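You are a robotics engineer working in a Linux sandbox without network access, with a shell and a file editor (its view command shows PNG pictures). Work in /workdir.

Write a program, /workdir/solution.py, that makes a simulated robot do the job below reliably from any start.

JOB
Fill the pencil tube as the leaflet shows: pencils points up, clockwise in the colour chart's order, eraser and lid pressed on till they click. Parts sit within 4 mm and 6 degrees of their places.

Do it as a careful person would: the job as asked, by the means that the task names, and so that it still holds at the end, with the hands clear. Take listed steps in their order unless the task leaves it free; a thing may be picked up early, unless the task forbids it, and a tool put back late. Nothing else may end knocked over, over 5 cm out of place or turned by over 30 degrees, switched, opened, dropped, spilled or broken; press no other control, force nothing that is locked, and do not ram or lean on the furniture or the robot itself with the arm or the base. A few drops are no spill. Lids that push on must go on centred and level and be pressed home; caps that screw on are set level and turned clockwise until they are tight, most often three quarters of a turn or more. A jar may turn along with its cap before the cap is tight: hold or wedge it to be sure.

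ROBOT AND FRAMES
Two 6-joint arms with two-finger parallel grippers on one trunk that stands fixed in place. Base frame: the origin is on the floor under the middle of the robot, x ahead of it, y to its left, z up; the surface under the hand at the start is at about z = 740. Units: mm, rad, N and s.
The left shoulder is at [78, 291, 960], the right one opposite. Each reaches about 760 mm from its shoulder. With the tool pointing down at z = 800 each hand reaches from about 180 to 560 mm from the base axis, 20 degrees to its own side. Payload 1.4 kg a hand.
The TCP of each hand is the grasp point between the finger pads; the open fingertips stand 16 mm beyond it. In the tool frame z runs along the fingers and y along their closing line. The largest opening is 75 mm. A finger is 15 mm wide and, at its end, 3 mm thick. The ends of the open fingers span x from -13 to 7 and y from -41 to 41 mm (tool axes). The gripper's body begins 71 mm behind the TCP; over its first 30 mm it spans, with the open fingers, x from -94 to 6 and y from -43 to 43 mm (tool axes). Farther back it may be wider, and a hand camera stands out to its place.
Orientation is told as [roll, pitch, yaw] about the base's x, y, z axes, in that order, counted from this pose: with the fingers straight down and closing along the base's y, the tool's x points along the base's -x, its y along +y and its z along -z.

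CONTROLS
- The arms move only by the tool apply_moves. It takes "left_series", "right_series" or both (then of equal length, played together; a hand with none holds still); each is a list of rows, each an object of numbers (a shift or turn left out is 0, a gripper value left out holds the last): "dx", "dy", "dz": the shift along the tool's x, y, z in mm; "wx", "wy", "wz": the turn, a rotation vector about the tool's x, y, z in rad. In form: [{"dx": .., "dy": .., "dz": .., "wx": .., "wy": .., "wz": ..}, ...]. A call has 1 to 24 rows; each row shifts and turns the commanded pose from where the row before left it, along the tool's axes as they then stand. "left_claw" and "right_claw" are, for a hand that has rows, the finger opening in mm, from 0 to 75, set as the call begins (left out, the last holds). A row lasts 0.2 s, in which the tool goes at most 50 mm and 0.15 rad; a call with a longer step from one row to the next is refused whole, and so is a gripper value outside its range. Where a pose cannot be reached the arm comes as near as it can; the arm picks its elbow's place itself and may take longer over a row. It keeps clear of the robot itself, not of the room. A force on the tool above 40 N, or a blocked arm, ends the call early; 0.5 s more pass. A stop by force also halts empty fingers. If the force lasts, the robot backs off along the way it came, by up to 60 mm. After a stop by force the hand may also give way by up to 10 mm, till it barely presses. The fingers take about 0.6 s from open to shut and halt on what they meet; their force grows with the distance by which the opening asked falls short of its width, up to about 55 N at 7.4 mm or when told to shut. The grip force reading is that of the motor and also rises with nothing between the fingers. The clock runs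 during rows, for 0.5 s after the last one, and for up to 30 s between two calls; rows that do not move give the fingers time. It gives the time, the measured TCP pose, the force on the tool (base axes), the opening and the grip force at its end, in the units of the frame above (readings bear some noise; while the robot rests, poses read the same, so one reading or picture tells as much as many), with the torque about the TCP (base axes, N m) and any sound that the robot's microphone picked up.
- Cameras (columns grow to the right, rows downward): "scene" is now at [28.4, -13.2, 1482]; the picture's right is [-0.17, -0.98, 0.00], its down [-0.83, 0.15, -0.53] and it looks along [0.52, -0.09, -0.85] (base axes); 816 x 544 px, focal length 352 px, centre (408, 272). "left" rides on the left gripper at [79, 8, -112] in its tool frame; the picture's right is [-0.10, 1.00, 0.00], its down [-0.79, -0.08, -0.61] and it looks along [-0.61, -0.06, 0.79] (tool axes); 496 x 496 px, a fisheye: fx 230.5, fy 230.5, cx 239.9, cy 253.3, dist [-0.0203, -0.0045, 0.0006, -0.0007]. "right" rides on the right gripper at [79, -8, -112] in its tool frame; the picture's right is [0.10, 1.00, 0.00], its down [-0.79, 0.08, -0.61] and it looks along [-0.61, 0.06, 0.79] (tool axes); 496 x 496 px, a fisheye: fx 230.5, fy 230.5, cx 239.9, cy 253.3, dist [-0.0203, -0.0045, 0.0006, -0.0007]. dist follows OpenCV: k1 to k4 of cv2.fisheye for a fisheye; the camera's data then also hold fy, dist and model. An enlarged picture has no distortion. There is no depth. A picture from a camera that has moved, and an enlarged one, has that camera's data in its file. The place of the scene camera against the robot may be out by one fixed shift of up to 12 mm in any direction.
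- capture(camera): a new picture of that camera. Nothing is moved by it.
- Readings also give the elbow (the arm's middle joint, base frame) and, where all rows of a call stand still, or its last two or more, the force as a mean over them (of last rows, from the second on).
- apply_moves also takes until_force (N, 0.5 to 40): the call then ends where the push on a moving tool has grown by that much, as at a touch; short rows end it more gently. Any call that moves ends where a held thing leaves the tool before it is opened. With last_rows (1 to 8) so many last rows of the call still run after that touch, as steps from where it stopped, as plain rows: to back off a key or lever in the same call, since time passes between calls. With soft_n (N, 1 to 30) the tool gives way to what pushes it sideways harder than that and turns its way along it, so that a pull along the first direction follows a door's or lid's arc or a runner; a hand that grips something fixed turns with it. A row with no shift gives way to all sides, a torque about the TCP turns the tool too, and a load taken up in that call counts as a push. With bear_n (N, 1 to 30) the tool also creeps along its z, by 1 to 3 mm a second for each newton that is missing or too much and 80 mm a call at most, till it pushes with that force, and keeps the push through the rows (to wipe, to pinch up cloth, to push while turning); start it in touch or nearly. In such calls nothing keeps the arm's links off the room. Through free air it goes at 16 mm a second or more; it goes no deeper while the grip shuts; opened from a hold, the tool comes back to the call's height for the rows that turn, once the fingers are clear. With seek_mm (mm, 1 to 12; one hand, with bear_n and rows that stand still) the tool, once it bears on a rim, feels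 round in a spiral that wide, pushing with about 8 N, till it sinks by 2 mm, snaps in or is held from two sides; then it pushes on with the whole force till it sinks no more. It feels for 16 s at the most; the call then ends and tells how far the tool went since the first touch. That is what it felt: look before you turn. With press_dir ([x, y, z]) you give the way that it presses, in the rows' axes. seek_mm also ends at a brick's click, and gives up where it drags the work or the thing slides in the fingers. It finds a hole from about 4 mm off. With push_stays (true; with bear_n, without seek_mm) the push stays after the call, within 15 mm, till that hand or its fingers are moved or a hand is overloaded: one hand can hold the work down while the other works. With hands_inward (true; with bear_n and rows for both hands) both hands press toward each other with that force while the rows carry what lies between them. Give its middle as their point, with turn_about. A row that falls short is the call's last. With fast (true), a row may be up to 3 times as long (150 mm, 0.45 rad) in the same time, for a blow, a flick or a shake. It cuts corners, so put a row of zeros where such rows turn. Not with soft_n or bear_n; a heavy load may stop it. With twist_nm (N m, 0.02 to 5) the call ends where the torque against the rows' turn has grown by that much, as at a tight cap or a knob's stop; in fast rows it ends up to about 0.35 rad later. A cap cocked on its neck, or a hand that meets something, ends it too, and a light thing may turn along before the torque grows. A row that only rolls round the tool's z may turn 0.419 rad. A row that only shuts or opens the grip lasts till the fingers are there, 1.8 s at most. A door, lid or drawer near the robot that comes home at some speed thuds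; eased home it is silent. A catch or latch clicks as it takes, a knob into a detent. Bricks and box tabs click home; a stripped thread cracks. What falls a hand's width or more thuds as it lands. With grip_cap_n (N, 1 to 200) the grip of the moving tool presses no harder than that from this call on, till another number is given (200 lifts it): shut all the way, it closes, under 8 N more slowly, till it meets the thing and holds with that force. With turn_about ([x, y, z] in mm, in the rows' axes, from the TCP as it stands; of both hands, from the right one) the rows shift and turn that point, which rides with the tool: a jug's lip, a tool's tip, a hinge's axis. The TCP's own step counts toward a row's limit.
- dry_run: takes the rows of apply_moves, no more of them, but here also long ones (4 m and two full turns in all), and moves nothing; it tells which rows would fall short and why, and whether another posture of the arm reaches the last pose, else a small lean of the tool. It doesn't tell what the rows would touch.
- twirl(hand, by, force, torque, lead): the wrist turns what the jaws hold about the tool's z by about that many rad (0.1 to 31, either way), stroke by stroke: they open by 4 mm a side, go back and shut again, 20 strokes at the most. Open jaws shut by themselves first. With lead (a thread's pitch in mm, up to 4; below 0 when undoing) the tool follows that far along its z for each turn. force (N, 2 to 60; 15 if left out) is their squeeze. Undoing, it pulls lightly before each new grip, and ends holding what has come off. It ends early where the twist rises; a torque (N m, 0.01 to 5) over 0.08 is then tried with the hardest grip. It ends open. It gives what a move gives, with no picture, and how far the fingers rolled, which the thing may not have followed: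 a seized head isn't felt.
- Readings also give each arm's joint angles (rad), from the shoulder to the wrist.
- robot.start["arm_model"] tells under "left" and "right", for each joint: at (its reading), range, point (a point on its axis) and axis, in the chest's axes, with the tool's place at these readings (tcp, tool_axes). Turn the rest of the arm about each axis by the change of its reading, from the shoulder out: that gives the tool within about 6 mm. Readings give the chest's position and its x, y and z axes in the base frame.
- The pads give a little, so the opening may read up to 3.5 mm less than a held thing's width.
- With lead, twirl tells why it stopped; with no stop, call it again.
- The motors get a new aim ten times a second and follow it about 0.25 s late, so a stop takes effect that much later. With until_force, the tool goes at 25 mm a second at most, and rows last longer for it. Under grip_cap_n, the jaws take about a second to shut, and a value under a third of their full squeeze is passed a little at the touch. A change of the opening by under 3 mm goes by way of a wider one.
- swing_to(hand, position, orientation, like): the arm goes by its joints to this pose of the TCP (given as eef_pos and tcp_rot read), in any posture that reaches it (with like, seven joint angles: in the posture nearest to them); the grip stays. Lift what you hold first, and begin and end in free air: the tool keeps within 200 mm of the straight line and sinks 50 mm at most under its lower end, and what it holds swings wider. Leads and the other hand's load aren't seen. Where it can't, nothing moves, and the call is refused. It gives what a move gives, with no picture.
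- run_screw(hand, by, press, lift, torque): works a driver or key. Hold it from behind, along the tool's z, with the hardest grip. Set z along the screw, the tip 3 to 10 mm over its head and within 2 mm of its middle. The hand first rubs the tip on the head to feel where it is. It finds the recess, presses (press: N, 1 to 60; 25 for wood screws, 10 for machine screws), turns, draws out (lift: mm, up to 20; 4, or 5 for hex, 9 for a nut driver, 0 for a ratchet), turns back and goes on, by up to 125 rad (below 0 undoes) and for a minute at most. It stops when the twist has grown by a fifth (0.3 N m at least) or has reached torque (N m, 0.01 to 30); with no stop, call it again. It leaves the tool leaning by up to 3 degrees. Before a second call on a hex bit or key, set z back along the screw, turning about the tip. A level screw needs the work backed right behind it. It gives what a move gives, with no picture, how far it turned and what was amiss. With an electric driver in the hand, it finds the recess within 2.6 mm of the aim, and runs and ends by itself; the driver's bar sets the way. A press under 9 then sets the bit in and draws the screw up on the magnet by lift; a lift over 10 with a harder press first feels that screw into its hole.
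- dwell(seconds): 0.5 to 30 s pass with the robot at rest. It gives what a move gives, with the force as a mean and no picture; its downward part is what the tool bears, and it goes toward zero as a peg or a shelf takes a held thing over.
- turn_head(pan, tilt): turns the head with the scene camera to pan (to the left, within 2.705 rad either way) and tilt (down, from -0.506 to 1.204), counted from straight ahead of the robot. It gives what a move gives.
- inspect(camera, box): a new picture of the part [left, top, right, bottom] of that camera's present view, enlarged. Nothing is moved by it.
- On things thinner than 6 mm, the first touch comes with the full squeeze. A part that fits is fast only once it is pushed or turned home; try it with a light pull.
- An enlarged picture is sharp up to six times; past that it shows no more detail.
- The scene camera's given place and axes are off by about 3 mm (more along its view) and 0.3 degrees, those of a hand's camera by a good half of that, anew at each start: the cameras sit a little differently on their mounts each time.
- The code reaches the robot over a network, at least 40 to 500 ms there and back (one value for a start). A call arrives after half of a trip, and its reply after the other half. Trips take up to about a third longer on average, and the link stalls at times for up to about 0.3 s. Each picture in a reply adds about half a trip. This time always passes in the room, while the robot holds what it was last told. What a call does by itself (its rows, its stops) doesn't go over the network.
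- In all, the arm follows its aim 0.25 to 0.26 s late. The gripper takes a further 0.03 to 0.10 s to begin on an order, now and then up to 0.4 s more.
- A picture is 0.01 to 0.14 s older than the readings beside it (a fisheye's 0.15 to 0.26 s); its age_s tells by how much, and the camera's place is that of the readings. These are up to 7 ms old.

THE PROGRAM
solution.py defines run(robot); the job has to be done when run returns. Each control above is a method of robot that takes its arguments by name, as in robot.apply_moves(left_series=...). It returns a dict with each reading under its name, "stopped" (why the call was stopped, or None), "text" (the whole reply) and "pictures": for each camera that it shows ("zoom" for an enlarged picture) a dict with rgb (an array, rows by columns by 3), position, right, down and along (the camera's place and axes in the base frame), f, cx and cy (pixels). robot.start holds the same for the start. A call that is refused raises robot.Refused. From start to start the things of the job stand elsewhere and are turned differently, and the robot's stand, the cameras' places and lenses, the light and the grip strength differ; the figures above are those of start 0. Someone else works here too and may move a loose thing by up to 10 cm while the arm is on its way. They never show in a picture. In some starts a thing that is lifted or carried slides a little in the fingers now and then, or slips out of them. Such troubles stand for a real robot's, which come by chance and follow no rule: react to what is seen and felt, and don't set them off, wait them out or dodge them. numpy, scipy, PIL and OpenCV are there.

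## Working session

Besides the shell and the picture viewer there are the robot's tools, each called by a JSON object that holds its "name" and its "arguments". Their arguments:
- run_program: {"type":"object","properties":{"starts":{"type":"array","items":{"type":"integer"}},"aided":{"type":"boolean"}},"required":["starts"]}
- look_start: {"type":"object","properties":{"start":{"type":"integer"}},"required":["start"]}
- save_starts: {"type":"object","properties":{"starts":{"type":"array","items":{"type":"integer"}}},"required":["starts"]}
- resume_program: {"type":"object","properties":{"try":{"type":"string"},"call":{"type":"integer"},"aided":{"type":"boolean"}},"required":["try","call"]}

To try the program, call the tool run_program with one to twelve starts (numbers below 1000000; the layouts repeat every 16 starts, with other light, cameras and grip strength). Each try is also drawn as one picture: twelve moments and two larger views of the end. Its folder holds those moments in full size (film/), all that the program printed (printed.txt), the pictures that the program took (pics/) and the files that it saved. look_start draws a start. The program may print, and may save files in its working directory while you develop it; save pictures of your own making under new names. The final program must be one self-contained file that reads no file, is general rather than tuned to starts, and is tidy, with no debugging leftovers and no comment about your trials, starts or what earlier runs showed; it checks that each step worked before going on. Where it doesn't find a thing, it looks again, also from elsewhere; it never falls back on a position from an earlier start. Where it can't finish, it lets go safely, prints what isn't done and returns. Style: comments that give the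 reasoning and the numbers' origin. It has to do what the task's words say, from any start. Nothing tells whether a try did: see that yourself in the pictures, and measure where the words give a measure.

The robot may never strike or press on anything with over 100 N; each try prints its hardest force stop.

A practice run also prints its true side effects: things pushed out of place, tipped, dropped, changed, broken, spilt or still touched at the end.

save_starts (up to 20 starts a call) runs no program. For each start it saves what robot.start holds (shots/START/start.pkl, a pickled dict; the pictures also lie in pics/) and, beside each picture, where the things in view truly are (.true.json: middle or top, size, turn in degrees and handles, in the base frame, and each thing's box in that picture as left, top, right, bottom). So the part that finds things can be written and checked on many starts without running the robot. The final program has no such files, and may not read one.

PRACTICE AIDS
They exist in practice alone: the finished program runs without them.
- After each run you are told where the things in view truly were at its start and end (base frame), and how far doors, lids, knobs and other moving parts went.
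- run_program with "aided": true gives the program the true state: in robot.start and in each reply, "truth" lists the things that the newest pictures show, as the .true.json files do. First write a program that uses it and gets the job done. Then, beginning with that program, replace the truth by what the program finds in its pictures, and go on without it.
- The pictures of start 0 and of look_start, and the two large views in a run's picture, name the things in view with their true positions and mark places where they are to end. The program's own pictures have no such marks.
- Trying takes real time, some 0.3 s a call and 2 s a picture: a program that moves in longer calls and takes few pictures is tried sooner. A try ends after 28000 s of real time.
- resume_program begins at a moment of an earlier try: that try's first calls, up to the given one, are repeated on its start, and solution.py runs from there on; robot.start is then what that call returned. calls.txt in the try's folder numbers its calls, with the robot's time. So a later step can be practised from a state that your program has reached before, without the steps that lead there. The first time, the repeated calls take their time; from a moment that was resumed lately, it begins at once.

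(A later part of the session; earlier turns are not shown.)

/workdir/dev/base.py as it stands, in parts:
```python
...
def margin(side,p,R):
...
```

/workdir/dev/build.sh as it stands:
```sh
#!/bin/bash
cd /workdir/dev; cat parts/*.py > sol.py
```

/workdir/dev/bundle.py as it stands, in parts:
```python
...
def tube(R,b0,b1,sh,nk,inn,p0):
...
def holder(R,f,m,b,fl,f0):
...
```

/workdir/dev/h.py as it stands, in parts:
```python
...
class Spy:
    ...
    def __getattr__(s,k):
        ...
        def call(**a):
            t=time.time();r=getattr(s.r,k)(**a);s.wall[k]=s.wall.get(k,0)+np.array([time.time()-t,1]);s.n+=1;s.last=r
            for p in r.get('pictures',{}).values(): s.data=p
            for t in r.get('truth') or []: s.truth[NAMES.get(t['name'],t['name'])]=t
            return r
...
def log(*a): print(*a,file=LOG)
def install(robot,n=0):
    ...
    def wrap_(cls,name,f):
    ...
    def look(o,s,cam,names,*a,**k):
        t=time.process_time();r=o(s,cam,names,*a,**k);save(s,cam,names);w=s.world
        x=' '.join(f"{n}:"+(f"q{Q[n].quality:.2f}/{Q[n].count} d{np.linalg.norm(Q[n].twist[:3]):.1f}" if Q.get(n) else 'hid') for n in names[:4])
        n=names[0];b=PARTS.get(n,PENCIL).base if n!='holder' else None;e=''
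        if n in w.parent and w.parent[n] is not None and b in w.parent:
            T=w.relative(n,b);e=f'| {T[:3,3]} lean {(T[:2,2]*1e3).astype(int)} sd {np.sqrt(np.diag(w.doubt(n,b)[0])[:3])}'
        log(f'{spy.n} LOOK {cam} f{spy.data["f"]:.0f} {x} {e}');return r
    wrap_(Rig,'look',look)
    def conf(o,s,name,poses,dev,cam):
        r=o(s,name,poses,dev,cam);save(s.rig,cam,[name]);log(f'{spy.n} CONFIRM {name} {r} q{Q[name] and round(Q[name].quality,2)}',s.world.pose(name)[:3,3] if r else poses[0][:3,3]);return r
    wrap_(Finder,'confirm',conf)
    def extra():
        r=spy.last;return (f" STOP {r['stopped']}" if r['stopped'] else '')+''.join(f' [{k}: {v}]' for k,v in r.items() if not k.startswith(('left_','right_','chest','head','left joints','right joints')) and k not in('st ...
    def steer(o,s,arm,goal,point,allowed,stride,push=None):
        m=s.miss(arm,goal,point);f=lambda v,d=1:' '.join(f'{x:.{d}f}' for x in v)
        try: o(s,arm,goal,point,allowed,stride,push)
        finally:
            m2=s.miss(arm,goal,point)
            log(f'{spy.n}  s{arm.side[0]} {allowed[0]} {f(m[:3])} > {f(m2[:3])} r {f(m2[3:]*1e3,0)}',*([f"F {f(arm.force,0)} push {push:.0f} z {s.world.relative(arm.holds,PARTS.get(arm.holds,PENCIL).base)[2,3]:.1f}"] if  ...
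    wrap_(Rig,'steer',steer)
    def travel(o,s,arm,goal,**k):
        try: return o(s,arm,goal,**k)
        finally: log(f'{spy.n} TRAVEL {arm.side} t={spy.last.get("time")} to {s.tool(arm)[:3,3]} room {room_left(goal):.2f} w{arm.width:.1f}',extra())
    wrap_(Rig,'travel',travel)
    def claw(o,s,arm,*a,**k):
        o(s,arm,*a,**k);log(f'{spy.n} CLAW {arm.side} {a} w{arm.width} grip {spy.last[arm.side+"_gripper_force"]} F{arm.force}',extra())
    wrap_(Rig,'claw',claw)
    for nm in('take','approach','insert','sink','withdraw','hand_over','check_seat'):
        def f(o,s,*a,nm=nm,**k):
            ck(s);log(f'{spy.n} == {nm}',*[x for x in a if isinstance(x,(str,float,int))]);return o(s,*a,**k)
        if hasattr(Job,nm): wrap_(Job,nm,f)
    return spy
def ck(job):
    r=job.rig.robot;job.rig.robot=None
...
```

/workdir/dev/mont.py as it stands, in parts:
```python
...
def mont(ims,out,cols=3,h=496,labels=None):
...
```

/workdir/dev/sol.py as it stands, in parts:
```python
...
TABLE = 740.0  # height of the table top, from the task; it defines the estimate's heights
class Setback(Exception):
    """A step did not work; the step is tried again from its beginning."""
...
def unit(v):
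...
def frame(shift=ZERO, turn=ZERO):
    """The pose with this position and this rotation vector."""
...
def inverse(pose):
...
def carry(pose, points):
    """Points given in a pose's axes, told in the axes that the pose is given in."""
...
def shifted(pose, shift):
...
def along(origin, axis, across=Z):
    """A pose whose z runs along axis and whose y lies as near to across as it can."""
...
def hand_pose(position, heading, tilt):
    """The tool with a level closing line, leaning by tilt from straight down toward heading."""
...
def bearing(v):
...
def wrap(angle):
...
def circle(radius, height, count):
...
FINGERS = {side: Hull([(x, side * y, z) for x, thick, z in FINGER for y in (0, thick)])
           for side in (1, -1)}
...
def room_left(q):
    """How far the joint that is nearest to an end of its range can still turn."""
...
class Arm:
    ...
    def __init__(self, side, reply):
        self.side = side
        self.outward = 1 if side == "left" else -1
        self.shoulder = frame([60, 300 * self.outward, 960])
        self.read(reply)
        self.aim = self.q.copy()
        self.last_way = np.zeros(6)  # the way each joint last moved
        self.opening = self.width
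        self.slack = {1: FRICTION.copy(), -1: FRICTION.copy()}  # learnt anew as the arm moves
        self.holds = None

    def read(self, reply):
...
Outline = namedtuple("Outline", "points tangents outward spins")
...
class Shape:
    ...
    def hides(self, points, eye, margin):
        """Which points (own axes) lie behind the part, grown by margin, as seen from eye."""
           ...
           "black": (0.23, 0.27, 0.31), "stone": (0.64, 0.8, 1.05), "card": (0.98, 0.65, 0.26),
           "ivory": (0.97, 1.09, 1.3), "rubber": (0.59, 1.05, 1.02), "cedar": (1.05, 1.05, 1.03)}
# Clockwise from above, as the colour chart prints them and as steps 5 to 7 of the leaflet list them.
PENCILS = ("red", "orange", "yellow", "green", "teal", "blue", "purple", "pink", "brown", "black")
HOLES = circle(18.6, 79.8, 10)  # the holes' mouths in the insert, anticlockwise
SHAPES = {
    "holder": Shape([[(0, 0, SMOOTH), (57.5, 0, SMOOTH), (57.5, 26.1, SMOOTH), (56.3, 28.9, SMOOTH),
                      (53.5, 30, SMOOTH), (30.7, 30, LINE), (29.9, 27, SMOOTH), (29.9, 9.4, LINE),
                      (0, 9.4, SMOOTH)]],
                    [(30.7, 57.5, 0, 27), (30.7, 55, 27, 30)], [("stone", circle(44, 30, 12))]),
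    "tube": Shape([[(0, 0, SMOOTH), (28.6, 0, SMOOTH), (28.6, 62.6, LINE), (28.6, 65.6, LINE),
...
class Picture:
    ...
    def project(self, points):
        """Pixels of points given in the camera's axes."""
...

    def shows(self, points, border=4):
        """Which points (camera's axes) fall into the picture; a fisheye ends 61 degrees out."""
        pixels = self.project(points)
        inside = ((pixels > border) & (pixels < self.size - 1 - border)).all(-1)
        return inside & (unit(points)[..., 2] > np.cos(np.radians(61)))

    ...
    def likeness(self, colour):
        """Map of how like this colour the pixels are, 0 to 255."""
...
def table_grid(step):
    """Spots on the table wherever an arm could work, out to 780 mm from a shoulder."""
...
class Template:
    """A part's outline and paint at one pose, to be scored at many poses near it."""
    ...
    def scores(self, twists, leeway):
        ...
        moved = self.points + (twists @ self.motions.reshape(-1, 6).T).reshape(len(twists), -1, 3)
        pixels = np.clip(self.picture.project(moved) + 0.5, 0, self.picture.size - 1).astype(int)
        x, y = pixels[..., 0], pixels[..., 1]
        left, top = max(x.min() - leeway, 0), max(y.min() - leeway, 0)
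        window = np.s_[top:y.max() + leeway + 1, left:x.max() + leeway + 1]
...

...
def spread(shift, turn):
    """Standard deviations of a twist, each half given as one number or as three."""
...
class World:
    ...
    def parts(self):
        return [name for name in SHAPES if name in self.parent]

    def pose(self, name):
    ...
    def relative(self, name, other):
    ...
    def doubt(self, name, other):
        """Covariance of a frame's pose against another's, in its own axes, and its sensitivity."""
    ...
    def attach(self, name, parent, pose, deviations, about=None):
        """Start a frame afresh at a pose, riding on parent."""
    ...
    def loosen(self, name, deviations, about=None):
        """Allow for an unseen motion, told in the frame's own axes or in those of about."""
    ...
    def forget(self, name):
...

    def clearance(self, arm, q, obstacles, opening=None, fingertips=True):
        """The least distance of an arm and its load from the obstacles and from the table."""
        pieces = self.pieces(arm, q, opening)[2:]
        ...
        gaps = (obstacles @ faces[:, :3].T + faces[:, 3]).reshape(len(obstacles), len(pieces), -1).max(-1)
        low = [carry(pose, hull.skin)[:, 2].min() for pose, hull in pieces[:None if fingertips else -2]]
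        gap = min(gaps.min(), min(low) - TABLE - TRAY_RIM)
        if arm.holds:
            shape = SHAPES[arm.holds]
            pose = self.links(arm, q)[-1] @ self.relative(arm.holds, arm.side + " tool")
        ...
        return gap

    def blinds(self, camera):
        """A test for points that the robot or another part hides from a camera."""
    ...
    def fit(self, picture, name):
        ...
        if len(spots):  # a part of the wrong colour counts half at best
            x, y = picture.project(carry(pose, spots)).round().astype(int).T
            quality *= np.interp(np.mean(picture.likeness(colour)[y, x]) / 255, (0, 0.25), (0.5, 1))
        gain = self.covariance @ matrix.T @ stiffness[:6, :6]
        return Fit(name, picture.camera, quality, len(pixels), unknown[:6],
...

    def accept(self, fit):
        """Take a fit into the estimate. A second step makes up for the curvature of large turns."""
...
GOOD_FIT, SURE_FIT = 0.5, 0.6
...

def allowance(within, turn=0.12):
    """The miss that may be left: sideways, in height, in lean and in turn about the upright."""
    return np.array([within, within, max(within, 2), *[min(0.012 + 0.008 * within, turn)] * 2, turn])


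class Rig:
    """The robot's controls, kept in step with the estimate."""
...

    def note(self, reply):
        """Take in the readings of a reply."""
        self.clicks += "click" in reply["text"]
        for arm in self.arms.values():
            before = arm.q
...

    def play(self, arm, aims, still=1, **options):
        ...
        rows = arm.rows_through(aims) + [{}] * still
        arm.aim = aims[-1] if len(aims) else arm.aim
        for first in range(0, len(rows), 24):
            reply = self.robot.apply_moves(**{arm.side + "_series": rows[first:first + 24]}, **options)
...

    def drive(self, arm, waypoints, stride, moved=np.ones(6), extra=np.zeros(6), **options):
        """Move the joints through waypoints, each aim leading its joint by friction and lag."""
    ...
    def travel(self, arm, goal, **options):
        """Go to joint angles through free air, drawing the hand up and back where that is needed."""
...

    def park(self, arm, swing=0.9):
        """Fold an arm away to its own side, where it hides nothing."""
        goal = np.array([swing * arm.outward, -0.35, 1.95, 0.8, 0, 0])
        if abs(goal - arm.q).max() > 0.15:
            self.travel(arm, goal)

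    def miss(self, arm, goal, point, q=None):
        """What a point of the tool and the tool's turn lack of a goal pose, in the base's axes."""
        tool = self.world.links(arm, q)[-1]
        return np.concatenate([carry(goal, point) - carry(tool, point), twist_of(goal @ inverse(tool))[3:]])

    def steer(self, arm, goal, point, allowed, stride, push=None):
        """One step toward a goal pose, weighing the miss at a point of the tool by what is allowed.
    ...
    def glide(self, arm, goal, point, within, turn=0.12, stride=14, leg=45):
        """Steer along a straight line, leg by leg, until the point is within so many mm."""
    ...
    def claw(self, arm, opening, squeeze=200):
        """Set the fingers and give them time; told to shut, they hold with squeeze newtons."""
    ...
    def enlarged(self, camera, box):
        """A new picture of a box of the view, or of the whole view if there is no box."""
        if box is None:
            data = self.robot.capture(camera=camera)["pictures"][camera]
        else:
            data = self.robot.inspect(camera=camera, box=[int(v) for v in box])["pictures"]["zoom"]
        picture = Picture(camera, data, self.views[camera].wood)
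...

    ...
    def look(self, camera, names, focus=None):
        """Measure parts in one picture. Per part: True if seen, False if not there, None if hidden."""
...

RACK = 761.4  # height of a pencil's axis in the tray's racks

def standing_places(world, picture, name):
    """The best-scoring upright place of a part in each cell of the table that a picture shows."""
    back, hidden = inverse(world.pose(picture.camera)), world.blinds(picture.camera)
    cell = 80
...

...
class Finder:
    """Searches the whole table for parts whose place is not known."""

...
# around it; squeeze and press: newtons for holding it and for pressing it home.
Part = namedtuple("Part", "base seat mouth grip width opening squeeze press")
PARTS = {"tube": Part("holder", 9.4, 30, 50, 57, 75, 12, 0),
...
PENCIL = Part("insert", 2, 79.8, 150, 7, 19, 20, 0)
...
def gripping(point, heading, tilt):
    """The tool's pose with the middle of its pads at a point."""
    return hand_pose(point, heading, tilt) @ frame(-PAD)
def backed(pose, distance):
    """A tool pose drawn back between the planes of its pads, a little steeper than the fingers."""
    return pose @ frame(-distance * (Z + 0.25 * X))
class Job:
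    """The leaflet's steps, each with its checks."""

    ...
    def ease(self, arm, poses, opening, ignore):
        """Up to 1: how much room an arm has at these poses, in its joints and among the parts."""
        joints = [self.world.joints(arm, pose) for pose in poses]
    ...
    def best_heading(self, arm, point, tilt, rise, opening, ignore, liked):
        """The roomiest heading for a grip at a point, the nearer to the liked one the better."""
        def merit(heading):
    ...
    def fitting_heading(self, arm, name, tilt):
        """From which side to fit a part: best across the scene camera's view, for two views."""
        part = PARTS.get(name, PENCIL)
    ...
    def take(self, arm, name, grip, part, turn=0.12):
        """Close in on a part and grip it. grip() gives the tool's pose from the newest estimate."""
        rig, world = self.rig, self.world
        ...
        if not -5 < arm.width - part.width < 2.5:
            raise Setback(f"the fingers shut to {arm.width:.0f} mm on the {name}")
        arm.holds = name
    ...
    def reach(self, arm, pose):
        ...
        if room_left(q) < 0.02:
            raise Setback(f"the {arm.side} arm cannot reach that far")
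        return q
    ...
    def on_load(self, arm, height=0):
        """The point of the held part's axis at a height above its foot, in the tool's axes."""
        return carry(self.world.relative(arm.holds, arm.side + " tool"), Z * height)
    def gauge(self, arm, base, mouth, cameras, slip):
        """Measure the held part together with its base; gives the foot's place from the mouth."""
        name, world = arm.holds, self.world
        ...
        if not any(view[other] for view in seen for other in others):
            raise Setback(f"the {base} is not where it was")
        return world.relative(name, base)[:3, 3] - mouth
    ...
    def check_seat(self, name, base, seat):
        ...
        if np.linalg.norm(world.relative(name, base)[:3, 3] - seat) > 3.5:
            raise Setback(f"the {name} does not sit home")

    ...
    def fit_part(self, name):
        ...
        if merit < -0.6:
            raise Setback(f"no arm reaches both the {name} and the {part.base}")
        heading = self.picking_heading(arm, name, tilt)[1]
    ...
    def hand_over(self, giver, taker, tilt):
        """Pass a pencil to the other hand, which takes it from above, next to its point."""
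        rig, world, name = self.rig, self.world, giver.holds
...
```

```bash
cd /workdir/dev; python - <<'E'
import re
def sub(f,a,b,n=1):
    s=open(f).read(); assert s.count(a)>=1,(f,a); open(f,'w').write(s.replace(a,b) if n==0 else s.replace(a,b,n))
R='parts/5_rig.py'
sub(R,'''def allowance(within, turn=0.12):
    """The miss that may be left: sideways, in height, in lean and in turn about the upright."""
    return np.array([within, within, max(within, 2), *[min(0.012 + 0.008 * within, turn)] * 2, turn])''',
'''def allowance(within, turn=0.12):
    """The miss that may be left: sideways, in height, in lean and in turn about the upright."""
    lean = min(0.012 * within, turn)
    return np.array([within, within, max(within, 2), lean, lean, turn])''')
sub(R,'''    def note(self, reply):
        """Take in the readings of a reply."""
        self.clicks += "click" in reply["text"]
''','''    def listen(self, reply):
        heard = str(reply.get("heard"))
        self.clicks += "snap" in heard or "click" in heard
        return reply

    def note(self, reply):
        """Take in the readings of a reply."""
        self.listen(reply)
''')
sub(R,'''self.robot.capture(camera=camera)["pictures"][camera]''','''self.listen(self.robot.capture(camera=camera))["pictures"][camera]''')
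sub(R,'''self.robot.inspect(camera=camera, box=[int(v) for v in box])["pictures"]["zoom"]''','''self.listen(self.robot.inspect(camera=camera, box=[int(v) for v in box]))["pictures"]["zoom"]''')
sub(R,'''    def park(self, arm, swing=0.9):
        """Fold an arm away to its own side, where it hides nothing."""
        goal = np.array([swing * arm.outward, -0.35, 1.95, 0.8, 0, 0])
        if abs(goal - arm.q).max() > 0.15:
            self.travel(arm, goal)
''','''    def park(self, arm, swing=0.9):
        """Fold an arm away to its own side, where it hides nothing."""
        goal = np.array([swing * arm.outward, -0.35, 1.95, 0.8, 0, 0])
        if abs(goal - arm.q).max() > 0.15:
            self.travel(arm, goal)
        arm.parked = True

    def relax(self, arm):
        """Bring the aims back to within the joints' friction, so that the hand pushes no more."""
        self.drive(arm, [arm.q], 10, np.zeros(6))
''')
sub(R,'''        arm.aim = aims[-1] if len(aims) else arm.aim
''','''        if len(aims):
            arm.aim, arm.parked = aims[-1], False
''')
sub('parts/1_arm.py','        self.holds = None\n','        self.holds, self.parked = None, False\n')
W='parts/4_world.py'
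sub(W,'''        return [name for name in SHAPES if name in self.parent]
''','''        return [name for name in SHAPES if self.knows(name)]

    def knows(self, name):
        return name is None or (name in self.parent and self.knows(self.parent[name]))
''')
P='parts/3_picture.py'
sub(P,'''        pixels = np.clip(self.picture.project(moved) + 0.5, 0, self.picture.size - 1).astype(int)
        x, y = pixels[..., 0], pixels[..., 1]
''','''        x, y = self.picture.cells(moved)
''')
sub(P,'''    def shows(self, points, border=4):''','''    def cells(self, points):
        """Columns and rows of the pixels nearest to points given in the camera's axes."""
        pixels = np.moveaxis(self.project(points), -1, 0)
        return [np.clip(values + 0.5, 0, size - 1).astype(int) for values, size in zip(pixels, self.size)]

    def like(self, colour, points):
        """0 to 1 for points in the camera's axes: how like this colour the picture is there."""
        x, y = self.cells(points)
        return self.likeness(colour)[y, x] / 255

    def shows(self, points, border=4):''')
sub(W,'''            x, y = picture.project(carry(pose, spots)).round().astype(int).T
            quality *= np.interp(np.mean(picture.likeness(colour)[y, x]) / 255, (0, 0.25), (0.5, 1))
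''','''            quality *= np.interp(picture.like(colour, carry(pose, spots)).mean(), (0, 0.25), (0.5, 1))
''')
sub('parts/2_shapes.py','''"cedar": (1.05, 1.05, 1.03)}''','''"cedar": (1.05, 1.05, 1.03),
           "wood": (1.0, 1.0, 1.0)}''')
E
cat > parts/6_find.py <<'E'

# ------------------------------------------------------------------ finding parts

RACK = 761.4  # height of a pencil's axis in the tray's racks

# A place where a part may be: the poses to try there, how far off they may be, who saw it.
Guess = namedtuple("Guess", "score place poses deviations camera")


def standing_guesses(world, picture, name):
    """The best-scoring upright place of a part in each cell of the table that a picture shows."""
    back, hidden = inverse(world.pose(picture.camera)), world.blinds(picture.camera)
    shape, cell = SHAPES[name], 80
    # The holder stands on the table, which fixes all heights; the rest may be 6 mm up, in a tray.
    lift = 0 if name == "holder" else 3
    for middle in table_grid(cell) + Z * lift:
        pose = back @ frame(middle)
        if not picture.shows(pose[:3, 3], -40):
            continue
        step = max(2.5 * np.linalg.norm(pose[:3, 3]) / picture.focal, 2.0)  # 2.5 pixels
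        steps = np.arange(-cell / 2, cell / 2 + step, step)
        twists = np.zeros((len(steps) ** 2, 6))
        twists[:, :2] = list(itertools.product(steps, steps))
        colour, spots = shape.paints[0]
        twists = twists[picture.like(colour, carry(pose, twists[:, None, :3] + spots)).mean(1) > 0.15]
        if not len(twists):
            continue
        eye = inverse(pose)[:3, 3]
        outline = shape.outline(eye)
        keep = ~shape.hides(outline.points, eye, -0.5) & ~outline.spins.any(1)
        scores = Template(picture, pose, Outline(*(a[keep] for a in outline)), shape.paints).scores(twists, 1)
        place = middle + twists[scores.argmax(), :3]
        if not hidden(place[None] + Z * shape.height / 2, name)[0]:
            turns = np.radians((0, 12, 24)) if shape.marks else [0]  # the holes repeat every 36 degrees
            yield Guess(scores.max(), place, [frame(place, Z * turn) for turn in turns],
                        spread((6, 6, max(lift, 0.3)), (0.003, 0.003, 0.1)), picture.camera)


def pencil_guesses(world, picture, name, racked):
    """Where a picture shows a bar of a pencil's colour and length, in the racks or anywhere."""
    back = inverse(world.pose(picture.camera))

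    def like(points):
        return picture.like(name, carry(back, points))

    spots = table_grid(3) + Z * (RACK - TABLE if racked else 10)
    spots = spots[picture.shows(carry(back, spots))]
    spots = spots[like(spots) > 0.15]
    # Only thin things count: the colour must fade 8 mm off on two opposite sides.
    sides = np.array([like(spots + off) for off in circle(8, 0, 8)])
    thin = like(spots) - np.maximum(sides[:4], sides[4:]).min(0)
    spots = spots[np.argsort(-thin)[:300]]
    ways = circle(1, 0, 180)[:90]
    runs = np.linspace(-74, 74, 12)[:, None] * ways[:, None]
    bars, aside = spots[:, None, None] + runs, 9 * np.cross(Z, ways)[:, None]
    scores = (like(bars) - np.maximum(like(bars + aside), like(bars - aside))).mean(-1)
    deviations = spread((0.5, 4, 8), (0.03, 0.004, 0.02)) if racked else spread((9, 7, 10), (0.04, 0.08, 0.02))
    for k in np.argsort(-scores.max(1))[:40]:
        way = ways[scores[k].argmax()]
        poses = [along(spots[k] - 78 * axis, axis, np.cross(Z, axis)) for axis in (way, -way)]
        yield Guess(scores[k].max(), spots[k], poses, deviations, picture.camera)


def best_apart(guesses, distance, count):
    """The best few guesses, no two of them near each other."""
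    chosen = []
    for guess in sorted(guesses, key=lambda guess: -guess.score):
        if all(np.linalg.norm(guess.place - other.place) > distance for other in chosen):
            chosen.append(guess)
    return chosen[:count]


class Finder:
    """Searches the whole table for parts whose place is not known."""

    def __init__(self, rig):
        self.rig, self.world = rig, rig.world

    def survey(self):
        """The reachable table from the scene camera, in overlapping enlarged tiles."""
        view = self.rig.views["scene"]
        spots = np.vstack([table_grid(20) + Z * z for z in (0, 120)])
        spots = carry(inverse(self.world.pose("scene")), spots)
        pixels = view.project(spots[view.shows(spots)])
        tile, low = view.size / 2.5, pixels.min(0)
        high = np.maximum(pixels.max(0) - tile, low)
        counts = np.ceil((high - low) / (tile - 90)).astype(int) + 1  # 90 pixels hold a pencil
        for corner in itertools.product(*map(np.linspace, low, high, counts)):
            yield self.rig.enlarged("scene", [*corner, *(corner + tile)])

    def find(self, names, pictures, racked=False):
        """Look for parts in pictures, and try the likeliest places until the outline fits at one."""
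        guesses = {name: [] for name in names}
        for name in names:
            self.world.forget(name)
        for picture in pictures:
            for name in names:
                guesses[name] += (pencil_guesses(self.world, picture, name, racked) if name in PENCILS
                                  else standing_guesses(self.world, picture, name))
        return all([any(self.confirm(name, guess) for guess in best_apart(guesses[name], 16, 4))
                    for name in names])

    def confirm(self, name, guess):
        """Keep the one of a guess's poses that fits an enlarged picture best, if it fits well."""
        world, fits = self.world, []
        picture = self.rig.picture(guess.camera, carry(guess.poses[0], SHAPES[name].skin), 20)
        for pose in guess.poses:
            world.attach(name, None, pose, guess.deviations)
            fits.append(world.fit(picture, name))
        qualities = [fit.quality if fit else 0 for fit in fits]
        best = int(np.argmax(qualities))
        if qualities[best] < SURE_FIT:
            world.forget(name)
            return False
        world.attach(name, None, guess.poses[best], guess.deviations)
        world.accept(fits[best])
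        return True

    def search(self, name):
        """Find a part: from the head, and then with each free hand's camera from three places."""
        rig = self.rig
        if self.find([name], self.survey()):
            return
        for arm in rig.arms.values():
            if arm.holds:
                continue
            for swing in (0.35, -0.15, -0.65):
                # The hand is then 300 mm over the table, and its camera looks ahead and down.
                rig.travel(arm, np.array([swing * arm.outward, 0.25, 1.45, 1.44, 0, 0]))
                if self.find([name], [rig.enlarged(arm.side, None)]):
                    return rig.park(arm)
            rig.park(arm)
        raise Setback(f"the {name} is nowhere to be seen")

    def locate(self, name):
        """Measure a loose part where it was, and search for it if it is no longer there."""
        if self.world.knows(name):
            self.world.loosen(name, spread((1, 1, 0), 0), frame(self.world.pose(name)[:3, 3]))
            if self.rig.look("scene", [name])[name] is not False:
                return
        self.search(name)
E
cat > parts/7_job.py <<'E'

# ------------------------------------------------------------------ the job

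# base: what a part goes on; seat: the height of its foot there; mouth: the height at which it
# enters; grip: the height of the pads on it; width: its width there; opening: of the fingers
# around it; squeeze and press: newtons for holding it and, at the most, for pressing it home.
Part = namedtuple("Part", "base seat mouth grip width opening squeeze press")
PARTS = {"tube": Part("holder", 9.6, 30, 50, 57, 75, 12, 0),
         "insert": Part("tube", 3.6, 88, 95, 12, 32, 25, 0),
         "eraser": Part("insert", 104, 112, 15, 17, 40, 40, 24),
         **dict.fromkeys(PENCILS, Part("insert", 2.8, 79.8, 150, 7, 19, 20, 0)),
         "lid": Part("tube", 68.5, 88, 108, 58.6, 75, 25, 24)}  # in the leaflet's order
POINTS = 178  # the height of the pencils' points in the insert
# Where a pencil changes hands (given by the left hand): here all joints have 0.8 rad to spare.
HANDOVER = np.array([460.0, -17, 1000]), unit(np.array([0.113, -0.782, 0.614]))
PAD = np.array([-3.0, 0, 5])  # the middle of the pads in the tool's axes
# How far a part may shift and turn between the pads, in the tool's axes, as it is taken or carried.
SETTLING = spread((1.5, 0.4, 1.5), (0.012, 0.03, 0.012))
SLIP = spread((1.5, 0.1, 1.5), (0.004, 0.03, 0.004))
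# How far the tube and the insert can be nudged within their play.
NUDGE = spread((0.4, 0.4, 0.2), (0.005, 0.005, 0.03))


def gripping(point, heading, tilt):
    """The tool's pose with the middle of its pads at a point."""
    return hand_pose(point, heading, tilt) @ frame(-PAD)


def backed(pose, distance):
    """A tool pose drawn back between the planes of its pads, a little steeper than the fingers."""
    return pose @ frame(-distance * (Z + 0.25 * X))


class Job:
    """The leaflet's steps, each with its checks."""

    def __init__(self, robot):
        self.rig = Rig(robot)
        self.world, self.arms = self.rig.world, list(self.rig.arms.values())
        self.finder = Finder(self.rig)
        self.first_hole = 0

    # -- where things go

    def mouth(self, name):
        """Where a part's foot enters its base, in the base's axes."""
        if name in PENCILS:
            return HOLES[(self.first_hole - PENCILS.index(name)) % 10]
        return Z * PARTS[name].mouth

    def seat(self, name):
        return self.mouth(name) + Z * (PARTS[name].seat - PARTS[name].mouth)

    def foot(self, name):
        """A part's foot as seen from its mouth."""
        return self.world.relative(name, PARTS[name].base)[:3, 3] - self.mouth(name)

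    def entered(self, name):
        foot = self.foot(name)
        return foot[2] < 1 and np.hypot(*foot[:2]) < 3.5

    def is_home(self, name):
        """Within 2.5 mm and 4 degrees of its seat, which leaves the task's bounds a margin."""
        pose = self.world.relative(name, PARTS[name].base)
        return np.linalg.norm(pose[:3, 3] - self.seat(name)) < 2.5 and pose[2, 2] > np.cos(np.radians(4))

    def clear_height(self, name):
        """How far above its mouth a part's foot clears all that stands in the tube."""
        return 25 + (POINTS + 4 - PARTS[name].mouth if name in (*PENCILS[1:], "lid") else 50 * (name == "red"))

    def over(self, arm, height, heading):
        """The tool's pose that holds its part upright, with the foot at a height above its mouth."""
        name = arm.holds
        foot = self.world.pose(PARTS[name].base) @ frame(self.mouth(name) + Z * height)
        tool = self.world.relative(arm.side + " tool", name)
        return foot @ frame(turn=Z * (heading + np.pi / 2 - bearing((foot @ tool)[:3, 1]))) @ tool

    def on_load(self, arm, height=0):
        """The point of the held part's axis at a height above its foot, in the tool's axes."""
        return carry(self.world.relative(arm.holds, arm.side + " tool"), Z * height)

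    def hold(self, arm):
        """Height of the pads on the held part, and the tool's tilt when that stands upright."""
        tool = self.world.relative(arm.side + " tool", arm.holds)
        return carry(tool, PAD)[2], np.arctan2(-tool[2, 0], -tool[2, 2])

    # -- planning

    def reach(self, arm, pose):
        q = self.world.joints(arm, pose)
        if room_left(q) < 0.02:
            raise Setback(f"the {arm.side} arm cannot reach that far")
        return q

    def ease(self, arm, poses, opening, ignore):
        """Up to 1: how much room an arm has at these poses, in its joints and among the parts."""
        joints = [self.world.joints(arm, pose) for pose in poses]
        room = min(room_left(q) for q in joints)
        if room < 0.08:
            return -1
        obstacles = self.world.obstacles(arm, ignore)
        gap = min(self.world.clearance(arm, q, obstacles, opening, coarse=False) for q in joints)
        return min(room / 0.35, gap / 20, 1)

    def best_heading(self, arm, point, tilt, rise, opening, ignore, liked):
        """The roomiest heading for a grip at a point, the nearer to the liked one the better."""
        def merit(heading):
            grip = gripping(point, heading, tilt)
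            poses = [grip, backed(grip, 60), shifted(grip, Z * rise)]
            return self.ease(arm, poses, opening, ignore) - 0.25 * abs(wrap(heading - liked))
        headings = bearing(point - arm.shoulder[:3, 3]) + np.linspace(-0.9, 0.9, 13)
        return max((merit(heading), heading) for heading in headings)

    def fitting_heading(self, arm, name, tilt):
        """From which side to fit a part: best across the scene camera's view, for two views."""
        part = PARTS[name]
        base = self.world.pose(part.base)[:3, 3]
        liked = bearing(base - self.world.pose("scene")[:3, 3]) - arm.outward * 1.1
        low = POINTS + 18 if name in PENCILS else part.seat + part.grip
        high = part.mouth + part.grip + self.clear_height(PENCILS[-1] if name in PENCILS else name)
        return self.best_heading(arm, base + Z * low, tilt, high - low, part.opening,
                                 [name, part.base, *PENCILS], liked)

    def picking_heading(self, arm, name, tilt):
        point = carry(self.world.pose(name), Z * PARTS[name].grip)
        return self.best_heading(arm, point, tilt, 40, PARTS[name].opening, [name, PARTS[name].base],
                                 bearing(point - arm.shoulder[:3, 3]))

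    def pencil_tilt(self, arm, name):
        """The merit and the tilt of the best grip for standing a pencil in the insert."""
        return max((self.fitting_heading(arm, name, tilt)[0] - 0.5 * abs(tilt - 0.8), tilt)
                   for tilt in (0.8, 0.95, 1.1, 1.25))

    def pencil_grip(self, name, tilt, sense):
        """The grip on a lying pencil, 50 mm from its blunt end, which is between the racks."""
        pose = self.world.pose(name)
        grip = gripping(carry(pose, Z * 50), bearing(sense * pose[:3, 2]), tilt)
        lowest = carry(grip, FINGERS[1].skin)[:, 2].min()
        return shifted(grip, Z * max(TABLE + 0.5 - lowest, 0))

    # -- measuring

    def see(self, camera, name):
        if not self.rig.look(camera, [name])[name]:
            raise Setback(f"the {camera} camera does not show the {name} where it was")

    def see_load(self, arm):
        """Measure how the held part sits in the fingers now; it may have slid on the way."""
        for widening in (2, 6):
            self.world.loosen(arm.holds, widening * SLIP, self.rig.tool(arm))
            if self.rig.look(arm.side, [arm.holds])[arm.holds]:
                return
        raise Setback(f"the {arm.holds} is not seen in the hand")

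    def gauge(self, arm, cameras, slip):
        """Measure the held part together with its base; gives the foot's place from the mouth."""
        name, world = arm.holds, self.world
        base = PARTS[name].base
        world.loosen(name, slip * SLIP, self.rig.tool(arm))
        others = [base] if base == "holder" else [base, world.parent[base]]
        skin, sunk = SHAPES[name].skin, max(-self.foot(name)[2], 0)
        rim = circle(40, 30, 12) if base == "holder" else circle(29, 76, 12)
        focus = np.vstack([carry(world.pose(name), skin[(skin[:, 2] > sunk - 10) & (skin[:, 2] < sunk + 45)]),
                           carry(world.pose(base), rim)])
        seen = []
        for camera in [*cameras, *{"scene", arm.side} - {*cameras}]:
            if camera in cameras or not any(view[other] for view in seen for other in others):
                seen.append(self.rig.look(camera, [name, *others], focus))
        if not any(view[other] for view in seen for other in others):
            raise Setback(f"the {base} is not where it was")
        if not any(view[name] for view in seen):
            self.see_load(arm)
        return self.foot(name)

    # -- single actions

    def take(self, arm, name, grip, opening, turn=0.12):
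        """Close in on a part and grip it. grip() gives the tool's pose from the newest estimate."""
        rig, world, part = self.rig, self.world, PARTS[name]
        unsure = np.sqrt(np.trace(world.doubt(name, arm.side)[0][:3, :3])) > 8
        arm.opening = opening
        rig.travel(arm, self.reach(arm, backed(grip(), 110 if unsure else 65)), **{arm.side + "_claw": opening})
        for distance, within in ((60, 6), (24, 2.5), (0, 1.8))[0 if unsure else 1:]:
            self.see(arm.side, name)
            rig.glide(arm, backed(grip(), distance), PAD, within, turn)
        rig.look(arm.side, [name])  # the fingers may hide it by now
        rig.glide(arm, grip(), PAD, 2.2, turn)
        rig.claw(arm, 0, part.squeeze)
        if not -5 < arm.width - part.width < 2.5:
            raise Setback(f"the fingers shut to {arm.width:.0f} mm on the {name}")
        arm.holds = name
        pose, tool = world.pose(name), rig.tool(arm)
        at_pads = carry(pose, Z * carry(inverse(pose), carry(tool, PAD))[2])
        centred = shifted(pose, -tool[:3, 1] * carry(inverse(tool), at_pads)[1])
        world.attach(name, arm.side + " tool", centred, SETTLING, tool)

    def lift(self, arm, height):
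        self.rig.glide(arm, shifted(self.rig.tool(arm), Z * height), PAD, 8)

    def back_off(self, arm, opening):
        """Open the fingers and draw them off what is between them."""
        arm.holds = None
        self.rig.claw(arm, opening)
        self.rig.glide(arm, backed(self.rig.tool(arm), 48), PAD, 8, stride=20, leg=25)

    def pick_part(self, name):
        """Take a standing part with the arm and the tilt that suit both its place and its base."""
        world, part = self.world, PARTS[name]
        merit, k, tilt = max((min(self.picking_heading(arm, name, tilt)[0],
                                  self.fitting_heading(arm, name, tilt)[0]) - 0.5 * abs(tilt - 0.6), k, tilt)
                             for k, arm in enumerate(self.arms) for tilt in (0.45, 0.6, 0.75, 0.9, 1.05, 1.2))
        arm = self.arms[k]
        if merit < -0.6:
            raise Setback(f"no arm reaches both the {name} and the {part.base}")
        heading = self.picking_heading(arm, name, tilt)[1]
        self.take(arm, name, lambda: gripping(carry(world.pose(name), Z * part.grip), heading, tilt), part.opening)
        return arm

    def pick_pencil(self, name):
        """Take a lying pencil with the one hand, so that the other can stand it in the insert."""
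        options = []
        for k, (giver, taker) in enumerate((self.arms, self.arms[::-1])):
            fitting = self.pencil_tilt(taker, name)[0]
            for tilt, sense in itertools.product((0, 0.2, 0.45, 0.6, 0.75), (1, -1)):
                grip = self.pencil_grip(name, tilt, sense)
                merit = self.ease(giver, [grip, backed(grip, 65)], PARTS[name].opening, PENCILS)
                options.append((min(merit, fitting) - 0.5 * abs(tilt - 0.6), k, tilt, sense))
        _, k, tilt, sense = max(options)
        self.take(self.arms[k], name, lambda: self.pencil_grip(name, tilt, sense), PARTS[name].opening, 0.025)
        return self.arms[k]

    def hand_over(self, giver):
        """Pass a pencil to the other hand, which takes it from above, next to its point."""
        rig, world, name = self.rig, self.world, giver.holds
        taker = self.arms[giver is self.arms[0]]
        tilt = self.pencil_tilt(taker, name)[1]
        origin, axis = (v * [1, giver.outward, 1] for v in HANDOVER)
        held, options = world.relative(giver.side + " tool", name), []
        on_flats = bearing(held[:, 1]) - np.pi / 2  # the giver's pads have settled on two flats
        for spin in np.radians(np.arange(0, 360, 20)):
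            pose = along(origin, axis) @ frame(turn=Z * spin)
            for flat in on_flats + np.radians(np.arange(0, 360, 60)):
                grip = frame(turn=Z * flat) @ gripping(Z * PARTS[name].grip, 0, tilt)
                room = min(room_left(world.joints(arm, backed(pose @ tool, distance)))
                           for arm, tool in ((giver, held), (taker, grip)) for distance in (0, 65))
                options.append((room, pose @ held, grip))
        _, offer, grip = max(options, key=lambda option: option[0])
        rig.travel(giver, self.reach(giver, offer))
        self.see_load(giver)
        world.loosen(name, spread((0, 0, 3), 0))  # the giver's camera sees neither end well
        self.take(taker, name, lambda: world.pose(name) @ grip, 30, 0.025)
        self.back_off(giver, 30)
        rig.park(giver)
        return taker

    def approach(self, arm, heading):
        """Carry the held part over its mouth and bring it down to just above that."""
        rig, top = self.rig, self.clear_height(arm.holds)
        rig.travel(arm, self.reach(arm, self.over(arm, top, heading)))
        self.see_load(arm)
        self.gauge(arm, ["scene"] if top > 30 else [arm.side], 0)
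        if top > 30:  # down between the pencils, in short legs that stay within their gaps
            rig.glide(arm, self.over(arm, top - 15, heading), self.on_load(arm), 1.5)
            if arm.holds == "lid":
                self.gauge(arm, [arm.side], 0.1)
            rig.glide(arm, self.over(arm, 14, heading), self.on_load(arm), 2.5, leg=24)
            self.gauge(arm, [arm.side], 0.1)
        rig.glide(arm, self.over(arm, 7, heading), self.on_load(arm), 1.5, leg=20)

    def sink(self, arm, heading):
        """Lower the held part into its mouth. False if it lands on the rim instead.

        A step that makes no way is followed by a shorter one with more push: aiming far below
        what bears the part would only drive the hand sideways.
        """
        rig, world, name = self.rig, self.world, arm.holds
        part = PARTS[name]
        # A pencil slides the rest of its way, as the fingers must stay above the others' points.
        end = (POINTS + 18 - self.hold(arm)[0] if name in PENCILS else part.seat) - part.mouth
        clicks, leg, push, unseen = rig.clicks, 4.0, 0, 0
        height = self.foot(name)[2]
        for _ in range(40):
            goal = self.over(arm, max(height - leg, end - 1), heading)
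            rig.steer(arm, goal, self.on_load(arm, max(-height, 0)), allowance(0.6), 4, push)
            gone = height - self.foot(name)[2]
            stalled, height, unseen = gone < min(0.3 * leg, 1), height - gone, unseen + gone
            if rig.clicks > clicks if part.press else height < end + 1.5:
                return True
            leg, push = (2, push + 2 + push / 3) if stalled else (min(1.6 * leg, 9), push * (gone < leg))
            if (stalled and push > 3) or unseen > 20:
                world.loosen(part.base, NUDGE)
                foot, unseen = self.gauge(arm, [arm.side], 0.5), 0
                height = foot[2]
                if rig.clicks > clicks:
                    return True
                if push > max(part.press, 9) or (height > -2 and np.hypot(*foot[:2]) > 1.5):
                    break
        return height < (end + 2 if part.press else max(end + 3, -15))

    def insert(self, arm, heading):
        """Line the held part up just above its mouth and sink it, afresh if it does not go in."""
        rig, name = self.rig, arm.holds
        for _ in range(5):
            if self.gauge(arm, [arm.side, "scene"], 0.3)[2] > 0:
                rig.glide(arm, self.over(arm, 2.5, heading), self.on_load(arm), 0.6, stride=4)
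            if self.sink(arm, heading):
                return
            rig.relax(arm)
            rig.glide(arm, self.over(arm, 5, heading), self.on_load(arm), 2, stride=5, leg=12)
        raise Setback(f"the {name} does not go home on the {PARTS[name].base}")

    def release(self, arm):
        """Let go of the held part and measure, from the hand and from the head, that it is home."""
        rig, world, name = self.rig, self.world, arm.holds
        base = PARTS[name].base
        rig.relax(arm)
        held = world.relative(name, base)
        drop = max(held[2, 3] - PARTS[name].seat, 0)
        world.attach(name, base, world.pose(base) @ frame(self.seat(name), Z * bearing(held[:, 0])),
                     spread((1, 1, 2 + min(drop, 4)), (0.015, 0.015, 0.1)))
        self.back_off(arm, PARTS[name].opening)
        for other in {base, world.parent[base]} - {None, "holder"}:
            world.loosen(other, NUDGE)
        seen = rig.look(arm.side, [name, base])[name]
        rig.park(arm)
        seen = rig.look("scene", [name, base])[name] or seen
        if not seen:  # it may have stuck where it was let go
            world.attach(name, base, world.pose(base) @ held, spread((1, 1, 3 + drop / 2), (0.03, 0.03, 0.1)))
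        if not (seen and self.is_home(name)):
            raise Setback(f"the {name} does not sit home")

    # -- the steps

    def fit(self, name):
        """Bring a part home from whatever state it is in."""
        arm = next((arm for arm in self.arms if arm.holds == name), None)
        if arm is None:
            self.finder.locate(name)
            if self.is_home(name):
                return
            lying = self.world.pose(name)[2, 2] < 0.7
            arm = self.pick_pencil(name) if lying else self.pick_part(name)
            if not self.entered(name):
                self.lift(arm, 35)
        if name in PENCILS and self.hold(arm)[0] < 100:
            arm = self.hand_over(arm)
        if self.entered(name):
            heading = bearing(self.rig.tool(arm)[:, 1]) - np.pi / 2
        else:
            heading = self.fitting_heading(arm, name, self.hold(arm)[1])[1]
            if name == PENCILS[0]:
                self.choose_first_hole(heading)
            self.approach(arm, heading)
        self.insert(arm, heading)
        self.release(arm)

    def choose_first_hole(self, heading):
        """The last holes, which are the hardest to see, are to face the head and the hand."""
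        insert = self.world.pose("insert")
        to_head = unit(self.world.pose("scene")[:2, 3] - insert[:2, 3])
        open_side = bearing(to_head - [np.cos(heading), np.sin(heading)])
        self.first_hole = round((open_side - bearing(insert[:, 0])) / (2 * np.pi / 10) - 0.5)

    def recover(self):
        """After a setback: feel what is still held, draw both hands away and find the holder."""
        for arm in sorted(self.arms, key=lambda arm: bool(arm.holds)):
            name = arm.holds
            if name:
                self.rig.claw(arm, 0, PARTS[name].squeeze)
                if arm.width < 0.4 * PARTS[name].width:
                    self.world.forget(name)
                    arm.holds = None
            if arm.parked:
                continue
            self.rig.relax(arm)
            if not arm.holds:
                self.back_off(arm, max(arm.opening, min(arm.width + 12, 75)))
            elif self.world.knows(PARTS[name].base) and np.hypot(*self.foot(name)[:2]) < 60:
                self.lift(arm, max(self.clear_height(name) - self.foot(name)[2], 1))
            self.rig.park(arm)
        self.finder.locate("holder")

    def persist(self, name):
        """Try a step several times; True once it has worked."""
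        for attempt in range(6):
            try:
                if attempt or not self.world.knows("holder"):
                    self.recover()
                self.fit(name)
                return True
            except Setback as setback:
                print(f"{name}: {setback}")
        return False

    def work(self):
        """Do all steps in their order; gives the parts that are not fitted."""
        for arm in self.arms:
            self.rig.park(arm)
        self.finder.find(list(SHAPES), self.finder.survey(), racked=True)
        return list(itertools.dropwhile(self.persist, PARTS))


def run(robot):
    left = Job(robot).work()
    print("Not fitted: " + ", ".join(left) if left else "The pencil tube is filled and closed.")
E
python - <<'E'
def sub(f,a,b,n=1):
    s=open(f).read(); assert s.count(a)>=1,(f,a); open(f,'w').write(s.replace(a,b,n))
W='/workdir/dev/parts/4_world.py'
sub(W,'''    def clearance(self, arm, q, obstacles, opening=None, fingertips=True):
        """The least distance of an arm and its load from the obstacles and from the table."""''','''    def clearance(self, arm, q, obstacles, opening=None, coarse=True):
        """The least distance of an arm from the obstacles and from the table.

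        Coarse moves also have to keep the load clear, and the fingertips off the table.
        """''')
sub(W,"pieces[:None if fingertips else -2]","pieces[:None if coarse else -2]")
sub(W,"        if arm.holds:\n","        if arm.holds and coarse:\n")
H='/workdir/dev/h.py'
s=open(H).read()
s=s.replace("PARTS.get(n,PENCIL).base","PARTS[n].base").replace("PARTS.get(arm.holds,PENCIL).base","PARTS[arm.holds].base")
s=s.replace("if n in w.parent and w.parent[n] is not None and b in w.parent:","if w.knows(n) and w.parent[n] is not None and w.knows(b):")
s=s.replace("""    def conf(o,s,name,poses,dev,cam):
        r=o(s,name,poses,dev,cam);""","""    def conf(o,s,name,g):
        r=o(s,name,g);cam=g.camera;poses=g.poses;""")
s=s.replace("('take','approach','insert','sink','withdraw','hand_over','check_seat')","('fit','take','approach','insert','sink','release','hand_over','recover','set_down')")
s=s.replace("            for t in r.get('truth')","            if r.get('heard'): log(f'{s.n} HEARD',r['heard'],k)\n            if r.get('stopped'): log(f'{s.n} STOPPED',r['stopped'])\n            for t in r.get('truth')")
s=s.replace("    return spy\n","""    JL=open('joints.jsonl','w',buffering=1)
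    def play(o,s,arm,aims,*a,**k):
        q0,a0,n0=arm.q.copy(),arm.aim.copy(),spy.n;r=o(s,arm,aims,*a,**k);f=sys._getframe(3).f_code.co_name
        print(json.dumps(dict(n=spy.n,side=arm.side,by=f,holds=arm.holds,ok=r,rows=len(aims),push=Q.get('push'),**{k:np.round(v,5).tolist() for k,v in dict(q0=q0,a0=a0,q1=arm.q,a1=arm.aim,F=arm.force,up=arm.slack[1],dn=arm.slack[-1]).items()})),file=JL);return r
    wrap_(Rig,'play',play)
    sol.print=lambda *a:(log(spy.n,'PRINT',*a),print(spy.n,*a))
    return spy
""")
s=s.replace("        try: o(s,arm,goal,point,allowed,stride,push)\n        finally:\n","        Q['push']=push\n        try: o(s,arm,goal,point,allowed,stride,push)\n        finally:\n            Q['push']=None\n")
s=s.replace("k not in('stopped',","k not in('heard','stopped',")
open(H,'w').write(s)
E
cat > ../solution.py <<'E'
import sys
sys.path.insert(0,'/workdir/dev')
import h
from h import *
def run(robot):
    t0=time.time()
    try: sol.run(install(robot))
    except Exception: log(traceback.format_exc(limit=-3));print('CRASH')
    log('wall',time.time()-t0,h.SPY.wall,'cpu',time.process_time())
E
./build.sh; python -m pyflakes sol.py 2>/dev/null; cat t1.py | head -30; cat fit0.py | grep -n -A6 'def loadpic'
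```

```text
from sol import *
import pickle,json,time
from mont import mont
np.set_printoptions(precision=3,suppress=True,linewidth=200)
def draw(w,pic,names=(),robot=False,scale=1):
    im=cv2.resize(np.clip(pic.rgb*(170/pic.wood[0]),0,255).astype(np.uint8),None,fx=scale,fy=scale,interpolation=cv2.INTER_CUBIC);back=inverse(w.pose(pic.camera))
    P=lambda p:tuple(((p+.5)*scale*16-8).astype(int).clip(-1e6,1e6).astype(int))
    if robot:
        for arm in w.arms.values():
            for T,h in w.pieces(arm):
                c=carry(back@T,h.skin)
                if c[:,2].min()>20: cv2.polylines(im,[cv2.convexHull((pic.project(c)*scale).astype(np.int32))],True,(255,0,255),1)
    hid=w.blinds(pic.camera)
    for n in names:
        T=w.relative(n,pic.camera);o,pa=w.visible(pic,n,T,hid)
        for p in pic.project(carry(T,o.points)): cv2.circle(im,P(p),17,(0,255,255),-1,cv2.LINE_AA,4)
    return im
if __name__=='__main__':
    ims=[]
    for s in(0,5):
        st=pickle.load(open(f'../shots/{s}/start.pkl','rb'))
        arms={k:Arm(k,st) for k in('left','right')};pics={k:Picture(k,v) for k,v in st['pictures'].items()}
        w=World(arms,pics);print({k:p.wood for k,p in pics.items()},w.offset['right'])
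        ims+=[draw(w,pics[k],robot=True,scale=2) for k in('scene','right')]
    mont(ims,'../v/a.jpg',2,750)
5:def loadpic(stem):
6-    c=json.load(open(stem+'.json'));c={k:(np.array(v) if isinstance(v,list) else v) for k,v in c.items()}
7-    c['rgb']=cv2.imread(stem+'.png')[:,:,::-1].copy();return c
8-def unit(v): return v/np.linalg.norm(v,axis=-1,keepdims=True)
9-def basis(a):
10-    u=unit(np.cross(Y,a) if abs(a[1])<.9 else np.cross(Z,a));return u,np.cross(a,u)
11-def moved(cam,d):
```

```bash
cd /workdir/dev; python - <<'E'
def sub(f,a,b,n=1):
    s=open(f).read(); assert s.count(a)>=1,(f,a); open(f,'w').write(s.replace(a,b,n))
J='parts/7_job.py'
sub(J,'''25 + (POINTS + 4 - PARTS[name].mouth if name in (*PENCILS[1:], "lid") else 50 * (name == "red"))''','''25 + (POINTS + 4 - PARTS[name].mouth if name in (*PENCILS, "lid") else 0)''')
sub(J,"self.clear_height(PENCILS[-1] if name in PENCILS else name)","self.clear_height(name)")
s=open('prof.py').read()
s=s[:s.index("mont(")]+'''
import time
for n in SHAPES:
    t=time.time();G=[g for p in T for g in (pencil_guesses(w,p,n,True) if n in PENCILS else standing_guesses(w,p,n))]
    print(n,round(time.time()-t,1),[(round(float(g.score),2),g.place[:2].astype(int).tolist()) for g in best_apart(G,16,3)])
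'''
open('prof.py','w').write(s)
E
./build.sh; python prof.py
```

```text
holder 12.4 [(0.95, [462, -103]), (0.58, [480, 111]), (0.56, [478, 138])]
tube 2.1 [(0.92, [557, -292]), (0.73, [605, -315]), (0.68, [534, -280])]
insert 11.6 [(0.93, [381, -266]), (0.63, [799, -348]), (0.63, [818, 171])]
eraser 2.2 [(0.92, [651, -187]), (0.84, [801, -510]), (0.75, [425, -295])]
lid 1.7 [(0.91, [424, -492]), (0.71, [603, -312]), (0.67, [557, -289])]
red 0.5 [(0.95, [515, 147]), (0.89, [497, 147]), (0.8, [533, 147])]
orange 1.1 [(0.97, [506, 51]), (0.87, [530, 51]), (0.83, [488, 51])]
yellow 1.0 [(0.95, [515, 219]), (0.88, [497, 219]), (0.81, [542, 219])]
green 0.5 [(0.96, [515, 99]), (0.89, [497, 99]), (0.82, [533, 99])]
teal 0.9 [(0.96, [515, 0]), (0.87, [497, 0]), (0.8, [533, 0])]
blue 0.6 [(0.97, [512, 171]), (0.89, [530, 171]), (0.81, [494, 171])]
purple 1.0 [(0.9, [509, 75]), (0.82, [527, 75]), (0.78, [488, 75])]
pink 2.0 [(0.84, [512, 195]), (0.78, [530, 195]), (0.72, [494, 195])]
brown 1.8 [(0.97, [518, 24]), (0.88, [497, 24]), (0.84, [536, 24])]
black 1.9 [(0.77, [515, 123]), (0.68, [491, 123]), (0.64, [542, 120])]
```

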